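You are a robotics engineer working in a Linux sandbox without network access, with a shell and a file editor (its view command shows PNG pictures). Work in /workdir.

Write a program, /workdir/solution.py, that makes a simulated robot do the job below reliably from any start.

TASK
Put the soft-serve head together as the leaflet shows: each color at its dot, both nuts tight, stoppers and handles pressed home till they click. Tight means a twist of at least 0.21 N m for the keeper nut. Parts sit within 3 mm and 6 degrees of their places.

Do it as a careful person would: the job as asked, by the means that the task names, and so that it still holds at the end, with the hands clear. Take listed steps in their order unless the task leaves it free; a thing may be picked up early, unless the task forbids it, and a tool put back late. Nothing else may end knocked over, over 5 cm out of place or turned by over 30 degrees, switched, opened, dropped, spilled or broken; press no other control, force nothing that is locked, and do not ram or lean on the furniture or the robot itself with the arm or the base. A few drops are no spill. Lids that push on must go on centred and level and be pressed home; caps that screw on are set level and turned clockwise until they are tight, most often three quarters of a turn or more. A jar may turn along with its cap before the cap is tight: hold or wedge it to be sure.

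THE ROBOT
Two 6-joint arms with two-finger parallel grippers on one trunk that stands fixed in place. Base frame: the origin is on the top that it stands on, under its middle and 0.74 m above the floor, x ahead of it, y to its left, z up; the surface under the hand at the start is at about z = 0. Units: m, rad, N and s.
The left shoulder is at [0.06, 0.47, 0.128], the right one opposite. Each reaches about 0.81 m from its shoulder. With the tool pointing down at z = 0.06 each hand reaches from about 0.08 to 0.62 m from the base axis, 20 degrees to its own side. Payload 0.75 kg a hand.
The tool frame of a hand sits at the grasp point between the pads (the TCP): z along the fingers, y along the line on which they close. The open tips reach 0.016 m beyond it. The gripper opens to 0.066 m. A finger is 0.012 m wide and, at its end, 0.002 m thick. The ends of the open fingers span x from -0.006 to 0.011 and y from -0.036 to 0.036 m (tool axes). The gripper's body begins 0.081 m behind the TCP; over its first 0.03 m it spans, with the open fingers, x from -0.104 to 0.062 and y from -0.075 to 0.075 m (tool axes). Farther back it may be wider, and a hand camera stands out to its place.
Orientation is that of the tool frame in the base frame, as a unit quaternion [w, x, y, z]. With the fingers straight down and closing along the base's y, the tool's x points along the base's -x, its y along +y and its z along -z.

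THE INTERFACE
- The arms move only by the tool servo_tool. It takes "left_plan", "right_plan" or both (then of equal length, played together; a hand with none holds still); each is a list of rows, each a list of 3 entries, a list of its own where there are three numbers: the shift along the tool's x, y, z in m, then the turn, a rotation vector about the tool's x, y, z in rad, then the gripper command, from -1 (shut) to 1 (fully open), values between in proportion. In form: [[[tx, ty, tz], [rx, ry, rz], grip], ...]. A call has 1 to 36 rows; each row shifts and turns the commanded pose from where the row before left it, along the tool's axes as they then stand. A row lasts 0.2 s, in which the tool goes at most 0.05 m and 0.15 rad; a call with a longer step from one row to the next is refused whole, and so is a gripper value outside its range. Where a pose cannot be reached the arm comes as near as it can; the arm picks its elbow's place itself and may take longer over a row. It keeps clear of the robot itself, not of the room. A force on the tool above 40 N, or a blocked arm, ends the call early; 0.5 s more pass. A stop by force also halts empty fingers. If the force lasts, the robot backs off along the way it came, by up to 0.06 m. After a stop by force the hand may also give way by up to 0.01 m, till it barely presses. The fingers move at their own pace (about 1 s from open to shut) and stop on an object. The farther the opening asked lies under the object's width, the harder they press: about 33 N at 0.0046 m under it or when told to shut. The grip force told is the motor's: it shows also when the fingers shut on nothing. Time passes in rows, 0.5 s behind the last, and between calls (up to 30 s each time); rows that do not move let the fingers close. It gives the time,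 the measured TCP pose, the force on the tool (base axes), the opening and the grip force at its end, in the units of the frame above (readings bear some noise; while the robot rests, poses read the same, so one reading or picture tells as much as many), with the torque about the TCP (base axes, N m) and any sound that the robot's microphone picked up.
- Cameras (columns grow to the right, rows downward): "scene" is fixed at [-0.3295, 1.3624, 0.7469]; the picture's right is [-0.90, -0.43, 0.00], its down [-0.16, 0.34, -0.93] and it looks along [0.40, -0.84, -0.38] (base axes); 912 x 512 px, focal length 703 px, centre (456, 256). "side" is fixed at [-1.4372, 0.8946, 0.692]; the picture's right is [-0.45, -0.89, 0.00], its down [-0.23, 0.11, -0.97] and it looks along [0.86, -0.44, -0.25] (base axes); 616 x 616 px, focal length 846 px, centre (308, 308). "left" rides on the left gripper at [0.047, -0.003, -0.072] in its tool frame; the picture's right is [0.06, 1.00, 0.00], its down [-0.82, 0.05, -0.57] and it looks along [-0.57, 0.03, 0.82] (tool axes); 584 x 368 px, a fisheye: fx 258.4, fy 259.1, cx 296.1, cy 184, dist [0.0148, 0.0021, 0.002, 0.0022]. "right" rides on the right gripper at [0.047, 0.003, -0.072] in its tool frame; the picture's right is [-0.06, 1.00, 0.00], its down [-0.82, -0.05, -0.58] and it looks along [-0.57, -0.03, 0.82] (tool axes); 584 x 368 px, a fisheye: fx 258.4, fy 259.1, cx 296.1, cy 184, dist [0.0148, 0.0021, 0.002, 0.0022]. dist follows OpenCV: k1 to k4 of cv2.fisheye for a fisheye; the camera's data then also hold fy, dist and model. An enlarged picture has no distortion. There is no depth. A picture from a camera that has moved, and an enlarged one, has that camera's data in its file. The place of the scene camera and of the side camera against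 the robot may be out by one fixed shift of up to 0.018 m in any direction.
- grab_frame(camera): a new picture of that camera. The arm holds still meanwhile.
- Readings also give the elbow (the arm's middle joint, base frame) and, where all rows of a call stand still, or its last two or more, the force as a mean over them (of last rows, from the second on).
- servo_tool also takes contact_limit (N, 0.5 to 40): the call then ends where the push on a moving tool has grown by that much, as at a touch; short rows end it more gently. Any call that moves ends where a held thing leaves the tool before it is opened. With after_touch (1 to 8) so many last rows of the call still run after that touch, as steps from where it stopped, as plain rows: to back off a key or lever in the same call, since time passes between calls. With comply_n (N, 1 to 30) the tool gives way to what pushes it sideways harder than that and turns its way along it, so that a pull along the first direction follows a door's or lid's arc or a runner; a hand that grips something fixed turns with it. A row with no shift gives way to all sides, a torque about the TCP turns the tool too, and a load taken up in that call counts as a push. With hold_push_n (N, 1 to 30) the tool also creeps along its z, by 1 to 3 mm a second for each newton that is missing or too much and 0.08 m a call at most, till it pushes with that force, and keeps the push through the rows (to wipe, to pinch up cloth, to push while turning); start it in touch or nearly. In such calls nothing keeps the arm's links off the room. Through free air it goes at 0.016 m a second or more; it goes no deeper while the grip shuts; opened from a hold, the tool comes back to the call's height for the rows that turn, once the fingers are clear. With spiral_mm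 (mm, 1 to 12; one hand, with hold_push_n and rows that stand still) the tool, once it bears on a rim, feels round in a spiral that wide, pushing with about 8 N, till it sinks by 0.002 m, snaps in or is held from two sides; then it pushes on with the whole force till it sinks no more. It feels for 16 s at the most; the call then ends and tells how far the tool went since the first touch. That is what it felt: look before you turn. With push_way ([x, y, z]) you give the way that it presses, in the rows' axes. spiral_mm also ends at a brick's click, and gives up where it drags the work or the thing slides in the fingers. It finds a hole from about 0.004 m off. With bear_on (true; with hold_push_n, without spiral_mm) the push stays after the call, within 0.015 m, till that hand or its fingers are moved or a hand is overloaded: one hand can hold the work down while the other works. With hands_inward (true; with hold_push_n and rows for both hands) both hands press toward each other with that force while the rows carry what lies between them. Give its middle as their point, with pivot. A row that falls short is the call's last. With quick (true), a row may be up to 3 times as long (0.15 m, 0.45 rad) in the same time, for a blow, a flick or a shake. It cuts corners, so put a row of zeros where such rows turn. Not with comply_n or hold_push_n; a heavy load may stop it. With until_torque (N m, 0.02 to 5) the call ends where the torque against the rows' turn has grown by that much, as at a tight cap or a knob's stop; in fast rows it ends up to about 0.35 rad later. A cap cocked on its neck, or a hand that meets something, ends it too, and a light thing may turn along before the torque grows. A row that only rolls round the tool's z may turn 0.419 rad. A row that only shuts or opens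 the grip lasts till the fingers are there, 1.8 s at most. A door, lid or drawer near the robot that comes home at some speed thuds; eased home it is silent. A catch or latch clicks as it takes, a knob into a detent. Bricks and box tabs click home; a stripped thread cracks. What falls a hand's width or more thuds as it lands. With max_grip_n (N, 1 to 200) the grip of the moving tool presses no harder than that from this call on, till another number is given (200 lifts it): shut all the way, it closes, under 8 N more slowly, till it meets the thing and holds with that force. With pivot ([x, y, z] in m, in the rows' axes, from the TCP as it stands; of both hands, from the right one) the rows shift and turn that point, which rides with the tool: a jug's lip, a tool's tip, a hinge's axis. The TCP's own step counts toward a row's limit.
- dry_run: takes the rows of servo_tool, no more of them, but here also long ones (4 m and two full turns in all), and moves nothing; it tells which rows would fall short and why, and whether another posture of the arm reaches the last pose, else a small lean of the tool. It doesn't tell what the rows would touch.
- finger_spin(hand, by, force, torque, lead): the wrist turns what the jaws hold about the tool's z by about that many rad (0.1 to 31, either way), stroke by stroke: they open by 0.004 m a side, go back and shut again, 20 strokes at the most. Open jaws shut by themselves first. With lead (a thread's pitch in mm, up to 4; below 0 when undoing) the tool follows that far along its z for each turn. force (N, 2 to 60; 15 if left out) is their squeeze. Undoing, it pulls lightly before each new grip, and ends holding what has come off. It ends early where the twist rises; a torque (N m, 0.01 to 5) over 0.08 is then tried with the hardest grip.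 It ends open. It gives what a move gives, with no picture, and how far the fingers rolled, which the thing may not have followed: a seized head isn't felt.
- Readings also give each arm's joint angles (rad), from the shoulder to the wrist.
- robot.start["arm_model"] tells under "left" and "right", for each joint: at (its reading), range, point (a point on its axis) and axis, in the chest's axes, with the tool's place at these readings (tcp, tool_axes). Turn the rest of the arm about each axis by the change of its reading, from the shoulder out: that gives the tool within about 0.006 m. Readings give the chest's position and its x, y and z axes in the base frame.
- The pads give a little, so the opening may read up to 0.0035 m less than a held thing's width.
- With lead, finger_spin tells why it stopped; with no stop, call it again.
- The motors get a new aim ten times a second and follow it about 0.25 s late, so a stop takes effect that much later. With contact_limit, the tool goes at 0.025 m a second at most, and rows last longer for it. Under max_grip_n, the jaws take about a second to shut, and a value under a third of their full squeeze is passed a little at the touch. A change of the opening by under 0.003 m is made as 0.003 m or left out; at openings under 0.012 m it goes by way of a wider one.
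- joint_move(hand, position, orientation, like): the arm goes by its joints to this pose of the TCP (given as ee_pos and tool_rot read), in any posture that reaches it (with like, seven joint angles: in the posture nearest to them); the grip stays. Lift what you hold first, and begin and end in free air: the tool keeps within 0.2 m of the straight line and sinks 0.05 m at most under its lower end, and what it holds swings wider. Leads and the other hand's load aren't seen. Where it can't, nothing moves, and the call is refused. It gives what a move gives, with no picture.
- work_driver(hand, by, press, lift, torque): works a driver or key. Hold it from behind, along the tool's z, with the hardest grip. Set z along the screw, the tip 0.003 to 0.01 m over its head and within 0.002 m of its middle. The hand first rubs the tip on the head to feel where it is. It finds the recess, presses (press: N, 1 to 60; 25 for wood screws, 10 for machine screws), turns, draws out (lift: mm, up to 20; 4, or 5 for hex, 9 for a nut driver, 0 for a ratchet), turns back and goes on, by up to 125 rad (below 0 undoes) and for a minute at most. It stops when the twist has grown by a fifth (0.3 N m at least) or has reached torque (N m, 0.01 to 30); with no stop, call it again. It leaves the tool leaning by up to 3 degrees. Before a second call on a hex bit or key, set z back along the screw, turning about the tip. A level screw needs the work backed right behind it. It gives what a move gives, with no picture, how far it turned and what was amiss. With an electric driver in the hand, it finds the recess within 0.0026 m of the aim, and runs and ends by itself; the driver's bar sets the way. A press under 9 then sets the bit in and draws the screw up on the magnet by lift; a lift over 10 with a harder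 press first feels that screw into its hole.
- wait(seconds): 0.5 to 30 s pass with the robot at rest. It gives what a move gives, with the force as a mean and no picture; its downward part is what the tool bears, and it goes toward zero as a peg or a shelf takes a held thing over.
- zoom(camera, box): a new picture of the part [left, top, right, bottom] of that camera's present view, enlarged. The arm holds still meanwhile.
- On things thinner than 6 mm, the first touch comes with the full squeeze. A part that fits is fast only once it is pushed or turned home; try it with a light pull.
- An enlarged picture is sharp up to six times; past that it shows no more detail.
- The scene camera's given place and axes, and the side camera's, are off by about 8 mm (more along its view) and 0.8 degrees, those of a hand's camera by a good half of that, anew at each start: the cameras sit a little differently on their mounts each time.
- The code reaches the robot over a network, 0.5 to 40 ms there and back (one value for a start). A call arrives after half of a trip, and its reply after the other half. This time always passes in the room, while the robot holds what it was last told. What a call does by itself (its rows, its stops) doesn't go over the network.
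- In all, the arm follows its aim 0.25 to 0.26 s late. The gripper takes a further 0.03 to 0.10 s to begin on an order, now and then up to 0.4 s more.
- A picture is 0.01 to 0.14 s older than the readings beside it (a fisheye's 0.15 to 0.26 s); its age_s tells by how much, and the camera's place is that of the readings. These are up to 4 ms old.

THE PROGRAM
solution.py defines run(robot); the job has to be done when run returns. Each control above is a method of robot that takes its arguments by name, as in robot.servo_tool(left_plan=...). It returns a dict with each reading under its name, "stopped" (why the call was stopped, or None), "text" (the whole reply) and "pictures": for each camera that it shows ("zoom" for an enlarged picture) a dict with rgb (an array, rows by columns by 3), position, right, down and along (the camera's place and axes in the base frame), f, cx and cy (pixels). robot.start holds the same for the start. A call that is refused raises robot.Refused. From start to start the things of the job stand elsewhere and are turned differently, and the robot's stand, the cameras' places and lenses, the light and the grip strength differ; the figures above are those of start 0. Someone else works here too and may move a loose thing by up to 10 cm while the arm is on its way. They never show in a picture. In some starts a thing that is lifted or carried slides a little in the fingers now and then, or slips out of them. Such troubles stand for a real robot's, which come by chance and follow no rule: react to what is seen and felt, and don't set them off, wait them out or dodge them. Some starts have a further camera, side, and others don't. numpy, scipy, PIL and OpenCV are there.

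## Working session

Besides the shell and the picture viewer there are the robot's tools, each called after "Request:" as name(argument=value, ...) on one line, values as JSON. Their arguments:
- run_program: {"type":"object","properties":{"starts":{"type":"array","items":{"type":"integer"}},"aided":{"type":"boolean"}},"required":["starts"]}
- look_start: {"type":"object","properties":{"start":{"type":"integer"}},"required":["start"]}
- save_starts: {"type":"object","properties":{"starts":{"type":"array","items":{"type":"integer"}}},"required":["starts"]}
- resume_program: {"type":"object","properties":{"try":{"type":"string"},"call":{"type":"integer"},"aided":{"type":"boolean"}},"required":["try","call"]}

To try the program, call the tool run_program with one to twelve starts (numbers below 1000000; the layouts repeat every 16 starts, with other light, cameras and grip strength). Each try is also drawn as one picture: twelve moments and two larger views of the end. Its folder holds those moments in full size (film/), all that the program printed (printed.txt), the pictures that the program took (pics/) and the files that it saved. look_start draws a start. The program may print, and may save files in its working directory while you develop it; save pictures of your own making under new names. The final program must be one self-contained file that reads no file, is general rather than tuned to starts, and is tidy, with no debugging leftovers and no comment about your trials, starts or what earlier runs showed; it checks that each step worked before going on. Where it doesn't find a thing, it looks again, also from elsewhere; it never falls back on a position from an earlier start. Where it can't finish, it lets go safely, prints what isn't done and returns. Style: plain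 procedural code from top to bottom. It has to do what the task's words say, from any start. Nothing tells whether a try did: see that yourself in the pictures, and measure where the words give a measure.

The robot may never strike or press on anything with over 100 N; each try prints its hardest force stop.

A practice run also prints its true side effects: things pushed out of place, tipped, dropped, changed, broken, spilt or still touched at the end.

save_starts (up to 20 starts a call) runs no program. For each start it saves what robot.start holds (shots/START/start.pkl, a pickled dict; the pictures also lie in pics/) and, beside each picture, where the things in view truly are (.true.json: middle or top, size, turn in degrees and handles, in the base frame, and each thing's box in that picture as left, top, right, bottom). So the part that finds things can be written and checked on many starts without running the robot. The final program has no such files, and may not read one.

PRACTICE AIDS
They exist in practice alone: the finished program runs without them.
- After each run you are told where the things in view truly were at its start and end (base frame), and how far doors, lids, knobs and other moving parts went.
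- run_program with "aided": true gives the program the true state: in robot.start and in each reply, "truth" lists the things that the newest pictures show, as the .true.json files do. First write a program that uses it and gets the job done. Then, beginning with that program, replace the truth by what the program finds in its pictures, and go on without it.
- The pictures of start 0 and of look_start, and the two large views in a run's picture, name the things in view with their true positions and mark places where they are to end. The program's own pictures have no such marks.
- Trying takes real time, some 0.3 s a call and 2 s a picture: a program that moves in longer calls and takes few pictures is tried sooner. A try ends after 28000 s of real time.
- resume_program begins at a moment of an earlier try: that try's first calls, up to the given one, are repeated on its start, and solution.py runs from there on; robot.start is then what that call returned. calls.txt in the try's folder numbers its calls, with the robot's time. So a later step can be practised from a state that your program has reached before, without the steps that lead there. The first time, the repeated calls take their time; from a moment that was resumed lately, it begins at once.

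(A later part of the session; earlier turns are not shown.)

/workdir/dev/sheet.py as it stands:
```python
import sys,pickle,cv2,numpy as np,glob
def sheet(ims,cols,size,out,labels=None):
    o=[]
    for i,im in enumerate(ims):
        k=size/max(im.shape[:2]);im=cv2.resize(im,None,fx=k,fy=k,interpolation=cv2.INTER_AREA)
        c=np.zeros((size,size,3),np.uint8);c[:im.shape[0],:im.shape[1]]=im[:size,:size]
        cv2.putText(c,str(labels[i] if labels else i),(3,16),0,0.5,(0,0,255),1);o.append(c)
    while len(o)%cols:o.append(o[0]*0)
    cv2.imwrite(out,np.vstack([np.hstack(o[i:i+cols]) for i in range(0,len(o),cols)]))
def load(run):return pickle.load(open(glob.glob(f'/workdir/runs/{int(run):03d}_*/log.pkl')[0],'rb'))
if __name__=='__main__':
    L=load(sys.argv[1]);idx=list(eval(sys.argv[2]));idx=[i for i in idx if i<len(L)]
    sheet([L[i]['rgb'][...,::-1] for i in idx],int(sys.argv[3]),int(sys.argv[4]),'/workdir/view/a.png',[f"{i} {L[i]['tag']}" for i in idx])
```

```bash
cd /workdir && sed -n 20,62p runs/019_start2/log.txt | cut -c1-260; grep -h "out of reach\|can't" runs/0*/log.txt | cut -c1-260 | head -20
```

```text
creep q6 1.743 0.096 0.61 0.0257 [([0.28, -0.048, 0.16], 108.0)]
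open q6 1.815 0.024 0.05 0.0396 [([0.28, -0.048, 0.16], 108.0)]
===== handle brown right 0.42 0.24 0.19 False call 448
   last look 21 0.71 [ 0.0001 -0.0003 -0.0003 -0.0007 -0.0084 -0.    ]
   lower 4 [-0.1 -0.6 -0.1] [-2.  1. -4.] [0.7 0.4 2.4]
   grip 0.0238 33.0
   hold 22 0.72 foot [35.3 -0.7 46. ] was [34.9 -0.1 46.7] axis [-0.604   0.0134 -0.7969] was [-0.5795  0.0009 -0.815 ] 0.0235
   goal posture [0.2127] [1.2029 0.4652 1.0852 0.0151 0.9184 0.0002]
   hold 23 0.82 foot [35.4 -1.  46. ] was [35.3 -0.7 46. ] axis [-0.6056  0.0245 -0.7954] was [-0.604   0.0134 -0.7969] 0.0235
   lower 3 [  0.2  -0.1 -10.2] [-10.   9.   0.] [2.9 7.2 1.9]
0 [0.2 0.7 9.2] [2.  5.7 1.5]
1 [0.3 0.5 7.3] [1.9 6.6 2.1]
2 [0.5 0.8 7.3] [1.8 4.9 3.9]
3 [0.7 0.9 7.3] [2.  4.  5.5]
4 [0.8 1.3 7.3] [0.9 1.5 4.8]
5 [1.1 1.5 7.1] [1.8 3.7 6.8]
6 [1.3 1.5 6.9] [0.9 2.8 8.9]
7 [1.8 2.9 6.6] [ 2.1  2.4 11.2]
8 [2.  3.4 6.5] [ 1.5  2.6 12.2]
9 [2.2 4.3 6.5] [ 1.3  1.9 14. ]
10 [2.4 4.6 6.5] [ 0.8  2.2 14.4]
11 [2.6 5.4 6.7] [ 0.7  1.9 16.2]
12 [2.9 6.4 6.7] [ 0.1  1.9 17.3]
13 [3.4 7.5 6.6] [ 0.9  0.5 19.2]
14 [3.8 8.7 6.3] [ 1.   1.4 21. ]
   [call 477 t=932.2] None :: heard: snap
15 [4.  9.2 5.7] [ 1.   1.8 24.7]
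foot z 0.16373438997813652
[('chocolate draw handle', [0.282, 0.1, 0.197], 3)]
   [call 479 t=934.3] None :: right hand out of reach, approached as far as the arm can: row 1 (row 1: the arm can't take that pose from this posture; short by 0.0 m and 0.052 rad)
[('chocolate draw handle', [0.28, 0.098, 0.198], 0)]
===== handle blue right 0.91 0.51 0.4 False call 480
   last look 26 0.93 [ 0.0003 -0.0001 -0.0011  0.0034 -0.0104 -0.002 ]
   lower 3 [-0.4 -0.2  0.1] [-0.  5.  1.] [0.5 1.  1.5]
   grip 0.024 33.0
   hold 27 0.83 foot [41.8  0.4 50.5] was [40.8 -0.  50.1] axis [-0.7117 -0.0067 -0.7025] was [-0.6958  0.0007 -0.7182] 0.024
   goal posture [0.4017] [ 1.3312  0.2701  1.4257 -0.5875  0.8182  0.8755]
   hold 28 0.85 foot [41.9  0.5 50.4] was [41.8  0.4 50.5] axis [-0.7236 -0.006  -0.6902] was [-0.7117 -0.0067 -0.7025] 0.024
   lower 4 [ 0.4 -0.3 -2.6] [-7.  1.  1.] [1.5 2.9 0.7]
0 [ 0.3 -0.7 17. ] [0.8 3.5 2. ]
1 [-0.2 -1.4 12.1] [0.4 2.8 1.3]
2 [ 0.3 -0.4 12. ] [0.2 1.8 2.3]
3 [ 0.4 -0.5  9.9] [0.2 1.2 1.3]
   [call 479 t=934.3] None :: right hand out of reach, approached as far as the arm can: row 1 (row 1: the arm can't take that pose from this posture; short by 0.0 m and 0.052 rad)
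   [call 510 t=979.1] None :: right hand out of reach, approached as far as the arm can: row 1 (row 1: the arm can't take that pose from this posture; short by 0.0 m and 0.052 rad)
```

```bash
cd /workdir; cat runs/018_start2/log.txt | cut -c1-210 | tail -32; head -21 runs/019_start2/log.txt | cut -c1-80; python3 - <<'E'
import json,glob
for s in range(16):
    T={}
    for f in glob.glob(f'/workdir/shots/{s}/**/*.true.json',recursive=True):
        d=json.load(open(f)); 
        for t in (d if isinstance(d,list) else d.get('things',[])): T[t['name']]=t
    if s==0: print(list(T)); print([v for k,v in T.items() if 'head' in k or 'nut' in k])
    print(s,[(k[:8],v['centre'],v.get('yaw')) for k,v in T.items() if 'head' in k or 'bar' in k or 'block' in k])
E
```

```text
shut [ 0.7  0.2 28.5] q6 -2.698 -0.002 [1.13 2.02 0.13] [ 0.12  0.04 -0.01] 0.0264 
rolled [ 0.2  0.3 27.8] q6 2.697 0.003 [2.8 3.9 0. ] [-0.05  0.25  0.04] 0.0264 [([0.28, -0.048, 0.164], 159.0, 0)]
back [ 0.2 -0.1 27.4] q6 -2.694 -0.006 [ 0.3  0.8 -0.7] [ 0.   -0.08  0.  ] 0.0383 
shut [ 0.1 -0.1 27.5] q6 -2.694 -0.006 [ 0.18  0.07 -0.12] [ 0.11 -0.06  0.02] 0.0268 
rolled [ 0.3 -0.1 26.7] q6 2.696 0.004 [ 1.9  3.4 -0.4] [-0.04  0.13  0.04] 0.0268 [([0.28, -0.048, 0.163], -148.0, 0)]
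back [ 0.1 -0.3 26.9] q6 -2.692 -0.007 [ 0.3  1.9 -0.8] [-0.03  0.04 -0.01] 0.0378 
shut [-0.  -0.3 27. ] q6 -2.696 -0.003 [1.66 2.91 0.19] [-0.1   0.07  0.  ] 0.0266 
rolled [ 0.2 -0.3 25.8] q6 2.701 -0.001 [ 0.5  1.3 -0.4] [0.05 0.33 0.06] 0.0266 [([0.28, -0.048, 0.162], -98.0, 0)]
back [ 0.1  0.1 26.5] q6 -2.693 -0.007 [0.6 1.2 0.8] [-0.02  0.06 -0.01] 0.0376 
shut [ 0.5  0.1 26.5] q6 -2.693 -0.007 [1.46 2.72 1.29] [-0.19  0.06  0.  ] 0.026 
rolled [ 0.1  0.4 25.5] q6 2.698 0.002 [1.4 3.1 0.3] [-0.18  0.29  0.07] 0.026 [([0.28, -0.048, 0.161], -46.0, 0)]
back [-0.1  0.4 24.9] q6 -2.691 -0.011 [2.4 4.4 0.9] [-0.09  0.04 -0.02] 0.0381 
shut [ 0.4 -0.1 24.8] q6 -2.691 -0.011 [1.52 3.12 0.05] [-0.14 -0.11 -0.01] 0.0266 
   [call 409 t=841.2] stopped in row 34 (right hand): the torque grew by the amount asked; the commanded pose is now the measured one :: stopped in row 34 (right hand): the torque grew by the amount asked; the 
stopped [ 0.4  0.3 24.4] q6 0.519 0.0 [-1.1 -1.8  0.1] [ 0.08  0.02 -0.11] 0.0266 [([0.28, -0.048, 0.16], 131.0, 0)]
creep [ 0.4  0.3 24.4] q6 0.517 0.022 [-0.8 -2.  -0.3] [ 0.26  0.09 -0.02] 0.0266 [([0.28, -0.048, 0.16], 131.0, 0)]
creep [ 0.4  0.3 24.4] q6 0.519 0.04 [-0.1  0.8  0.4] [-0.1   0.03  0.09] 0.0266 
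creep [ 0.4  0.3 24.4] q6 0.532 0.047 [ 0.6 -0.4  0.9] [0.   0.09 0.19] 0.0266 
creep [ 0.4  0.3 24.4] q6 0.546 0.053 [0.8 0.1 0.2] [-0.05 -0.01  0.21] 0.0266 
creep [ 0.4  0.3 24.4] q6 0.567 0.052 [ 0.8 -0.1 -0.1] [-0.2  -0.08  0.26] 0.0266 
creep [ 0.4  0.3 24.4] q6 0.581 0.058 [ 0.7 -0.4  0.8] [0.07 0.12 0.22] 0.0266 [([0.28, -0.048, 0.16], 127.0, 0)]
creep [ 0.4  0.3 24.4] q6 0.6 0.06 [ 1.1 -0.7  1.5] [-0.14 -0.03  0.25] 0.0266 
creep [ 0.4  0.3 24.4] q6 0.618 0.061 [ 0.5 -0.1  0. ] [-0.09 -0.03  0.27] 0.0266 
creep [ 0.4  0.3 24.4] q6 0.643 0.056 [0.3 1.  0.3] [-0.11 -0.02  0.24] 0.0264 
creep [ 0.2  0.3 24.4] q6 0.676 0.044 [-1.3 -1.7  0.4] [0.19 0.06 0.17] 0.0264 
creep [ 0.2  0.3 24.4] q6 0.686 0.054 [0.1 1.1 0.1] [-0.15 -0.06  0.2 ] 0.0262 [([0.28, -0.048, 0.16], 126.0, 0)]
creep [ 0.2  0.3 24.4] q6 0.7 0.059 [ 0.6 -0.2  0.8] [-0.03  0.04  0.25] 0.0262 
creep [ 0.2  0.3 24.4] q6 0.715 0.065 [ 1.5 -0.7 -0.2] [-0.06  0.05  0.3 ] 0.0262 
creep [ 0.2  0.3 24.4] q6 0.735 0.064 [1.  0.5 1. ] [-0.18 -0.04  0.26] 0.0262 
creep [ 0.3  0.3 24.4] q6 0.751 0.068 [ 0.7 -0.3  1. ] [-0.06  0.    0.37] 0.0262 
creep [ 0.3  0.3 24.4] q6 0.774 0.066 [0.9 0.8 0.7] [-0.18 -0.02  0.32] 0.0262 [([0.28, -0.048, 0.16], 124.0, 0)]
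end [ 0.3  0.3 24.4] q6 0.774 0.066 [0.9 0.8 0.7] [-0.18 -0.02  0.32] 0.0262 [([0.28, -0.048, 0.16], 124.0, 0)]
creep q6 0.816 0.074 0.39 0.026 [([0.28, -0.048, 0.16], 122.0)]
creep q6 0.858 0.081 0.46 0.0262 [([0.28, -0.048, 0.16], 121.0)]
creep q6 0.911 0.078 0.51 0.0262 [([0.28, -0.048, 0.16], 119.0)]
creep q6 0.953 0.087 0.56 0.0262 [([0.28, -0.048, 0.16], 117.0)]
creep q6 0.997 0.092 0.6 0.0262 [([0.28, -0.048, 0.16], 116.0)]
creep q6 1.046 0.094 0.58 0.0264 [([0.28, -0.048, 0.16], 114.0)]
creep q6 1.099 0.09 0.55 0.0264 [([0.28, -0.048, 0.16], 114.0)]
creep q6 1.158 0.082 0.53 0.0266 [([0.28, -0.048, 0.16], 114.0)]
creep q6 1.211 0.078 0.46 0.0266 [([0.28, -0.048, 0.16], 113.0)]
creep q6 1.276 0.063 0.31 0.0264 [([0.28, -0.048, 0.16], 113.0)]
creep q6 1.299 0.091 0.61 0.0264 [([0.28, -0.048, 0.16], 113.0)]
creep q6 1.378 0.061 0.4 0.026 [([0.28, -0.048, 0.16], 113.0)]
creep q6 1.421 0.068 0.33 0.0257 [([0.28, -0.048, 0.16], 113.0)]
creep q6 1.476 0.064 0.39 0.0257 [([0.28, -0.048, 0.16], 112.0)]
creep q6 1.516 0.073 0.44 0.0257 [([0.28, -0.048, 0.16], 112.0)]
creep q6 1.562 0.077 0.49 0.0255 [([0.28, -0.048, 0.16], 112.0)]
creep q6 1.585 0.104 0.69 0.0255 [([0.28, -0.048, 0.16], 112.0)]
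creep q6 1.629 0.111 0.71 0.0255 [([0.28, -0.048, 0.16], 110.0)]
creep q6 1.673 0.117 0.79 0.0255 [([0.28, -0.048, 0.16], 108.0)]
creep q6 1.743 0.096 0.61 0.0257 [([0.28, -0.048, 0.16], 108.0)]
open q6 1.815 0.024 0.05 0.0396 [([0.28, -0.048, 0.16], 108.0)]
['chocolate draw valve', 'return spring', 'twist draw valve', 'vanilla draw valve', 'keeper bar', 'chocolate draw handle', 'twist draw handle', 'vanilla draw handle', 'prime stopper', 'keeper nut', 'bar rest', 'handle board']
[{'name': 'keeper nut', 'centre': [0.413, -0.392, 0.01], 'size': [0.028, 0.028, 0.02], 'yaw': 25.0, 'tilt': 0, 'foot_top_z': [0.0, 0.02], 'box': [52, 132, 66, 149]}]
0 [('keeper b', [0.23, 0.008, 0.018], -63.0), ('bar rest', [0.23, 0.008, 0.007], -63.0)]
1 [('keeper b', [0.19, 0.145, 0.018], -87.0), ('bar rest', [0.19, 0.145, 0.007], -87.0)]
2 [('keeper b', [0.175, 0.029, 0.018], -70.0), ('soft-ser', [0.516, -0.075, 0.133], -98.0)]
3 [('keeper b', [0.184, 0.04, 0.018], -89.0), ('bar rest', [0.184, 0.04, 0.007], -89.0)]
4 [('keeper b', [0.211, 0.041, 0.018], -94.0), ('bar rest', [0.211, 0.041, 0.007], -94.0)]
5 [('keeper b', [0.182, 0.069, 0.018], -93.0), ('bar rest', [0.182, 0.069, 0.007], -93.0)]
6 [('keeper b', [0.145, -0.005, 0.018], -118.0), ('bar rest', [0.145, -0.005, 0.007], -118.0)]
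7 [('keeper b', [0.185, -0.022, 0.018], -98.0), ('bar rest', [0.185, -0.022, 0.007], -98.0)]
8 [('keeper b', [0.17, -0.07, 0.018], -86.0), ('bar rest', [0.17, -0.07, 0.007], -86.0)]
9 [('keeper b', [0.194, -0.095, 0.018], -99.0), ('bar rest', [0.194, -0.095, 0.007], -99.0)]
10 [('keeper b', [0.138, -0.047, 0.018], -96.0)]
11 [('keeper b', [0.158, -0.015, 0.018], -90.0), ('soft-ser', [0.57, -0.078, 0.133], -90.0)]
12 [('keeper b', [0.246, -0.038, 0.018], -98.0), ('bar rest', [0.246, -0.038, 0.007], -98.0)]
13 [('keeper b', [0.189, 0.063, 0.018], -73.0), ('bar rest', [0.189, 0.063, 0.007], -73.0)]
14 [('keeper b', [0.202, -0.004, 0.018], -82.0), ('bar rest', [0.202, -0.004, 0.007], -82.0)]
15 [('keeper b', [0.233, 0.005, 0.018], -92.0), ('bar rest', [0.233, 0.005, 0.007], -92.0)]
```

```bash
cd /workdir && cat dev/tplan.py dev/dd.py; cat dev/layouts.py
```

```text
from tfit import *
def ang(g): return np.degrees(np.arctan2(-g.pose[2,0],-g.pose[2,2])) if abs(g.pose[2,1])<.5 else 999
for s in eval(sys.argv[1]):
    load_state(rundir(11,s)+'/state.pkl'); P=[p for p in world.parts if p.pose is not None]; print('==',s,to_vector(world.head)[[0,1,5]])
    for kind,places in (('stopper',PORTS),('valve',[(0,y) for y in BORES[::-1]]),('spring',[(0,y) for y in BORES[::-1]]),('bar',[(0,0)]),('nut',[(0,y) for y in STUDS]),('handle',[(0,y) for y in BORES])):
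        out=[]
        for x,y in places:
            c=[p for p in P if p.kind==kind and not p.home and (kind not in('valve','handle') or p.colour==world.dots[BORES.index(y)])]
            if not c: continue
            part=c[0]; goal=goal_at(kind,x,y); t0=time.time(); txt=''
            for k in range(4):
                try: m=plan_move(part,goal)
                except Setback as e: txt+=f' FAIL{(middle(part)*1000).round()}'; break
                txt+=f' {m.hand[0]}{ang(m.grasp):.0f}/{np.degrees(np.arccos(-m.tool[2,2])):.0f}:{m.cost:.1f}'
                if m.rest is None: break
                part.pose=m.rest; txt+=f'>({m.rest[0,3]:.2f},{m.rest[1,3]:.2f}{",up" if m.rest[2,2]>.9 else ""})'
            part.pose=goal.pose; part.home=True; out.append(txt+f' {time.time()-t0:.0f}s')
        print('  ',kind,' |'.join(out))
import sys,glob,cv2
from sheet import sheet
d=sorted(glob.glob(f'/workdir/runs/{sys.argv[1]}*' if sys.argv[1]!='-' else '/workdir/runs/*'))[-1]
fs=sorted(glob.glob(d+'/d/*.jpg')); 
if len(sys.argv)>4: fs=[f for f in fs if int(f.split('/')[-1][:4]) in eval(sys.argv[4])]
sheet([cv2.imread(f) for f in fs],int(sys.argv[2]),int(sys.argv[3]),'/workdir/view/a.png',[f.split('/')[-1][:-4] for f in fs]); print(d,len(fs))
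import glob,json,pickle,numpy as np
def layout(s):
    T={}
    for f in glob.glob(f'/workdir/shots/{s}/*.true.json')+glob.glob(f'/workdir/shots/{s}/pics/*.true.json'):
        d=json.load(open(f)); d=d if isinstance(d,list) else d.get('things',d)
        for t in d: T[(t['name'],tuple(t['centre']))]=t
    return [T[k] for k in sorted(T)]
if __name__=='__main__':
    for s in range(16):
        print(s,end=': ')
        for t in layout(s):
            n=t['name'].split(); n=n[0][0]+n[-1][:3] if 'draw' in t['name'] else n[-1][:3]
            if n in('res','boa','lea') or n[1:]=='val': continue
            c=t['centre']; print(f"{n}({c[0]*1000:.0f},{c[1]*1000:.0f},{c[2]*1000:.0f}|{t.get('tilt_deg',t.get('tilt',0)):.0f})",end=' ')
        print()
```

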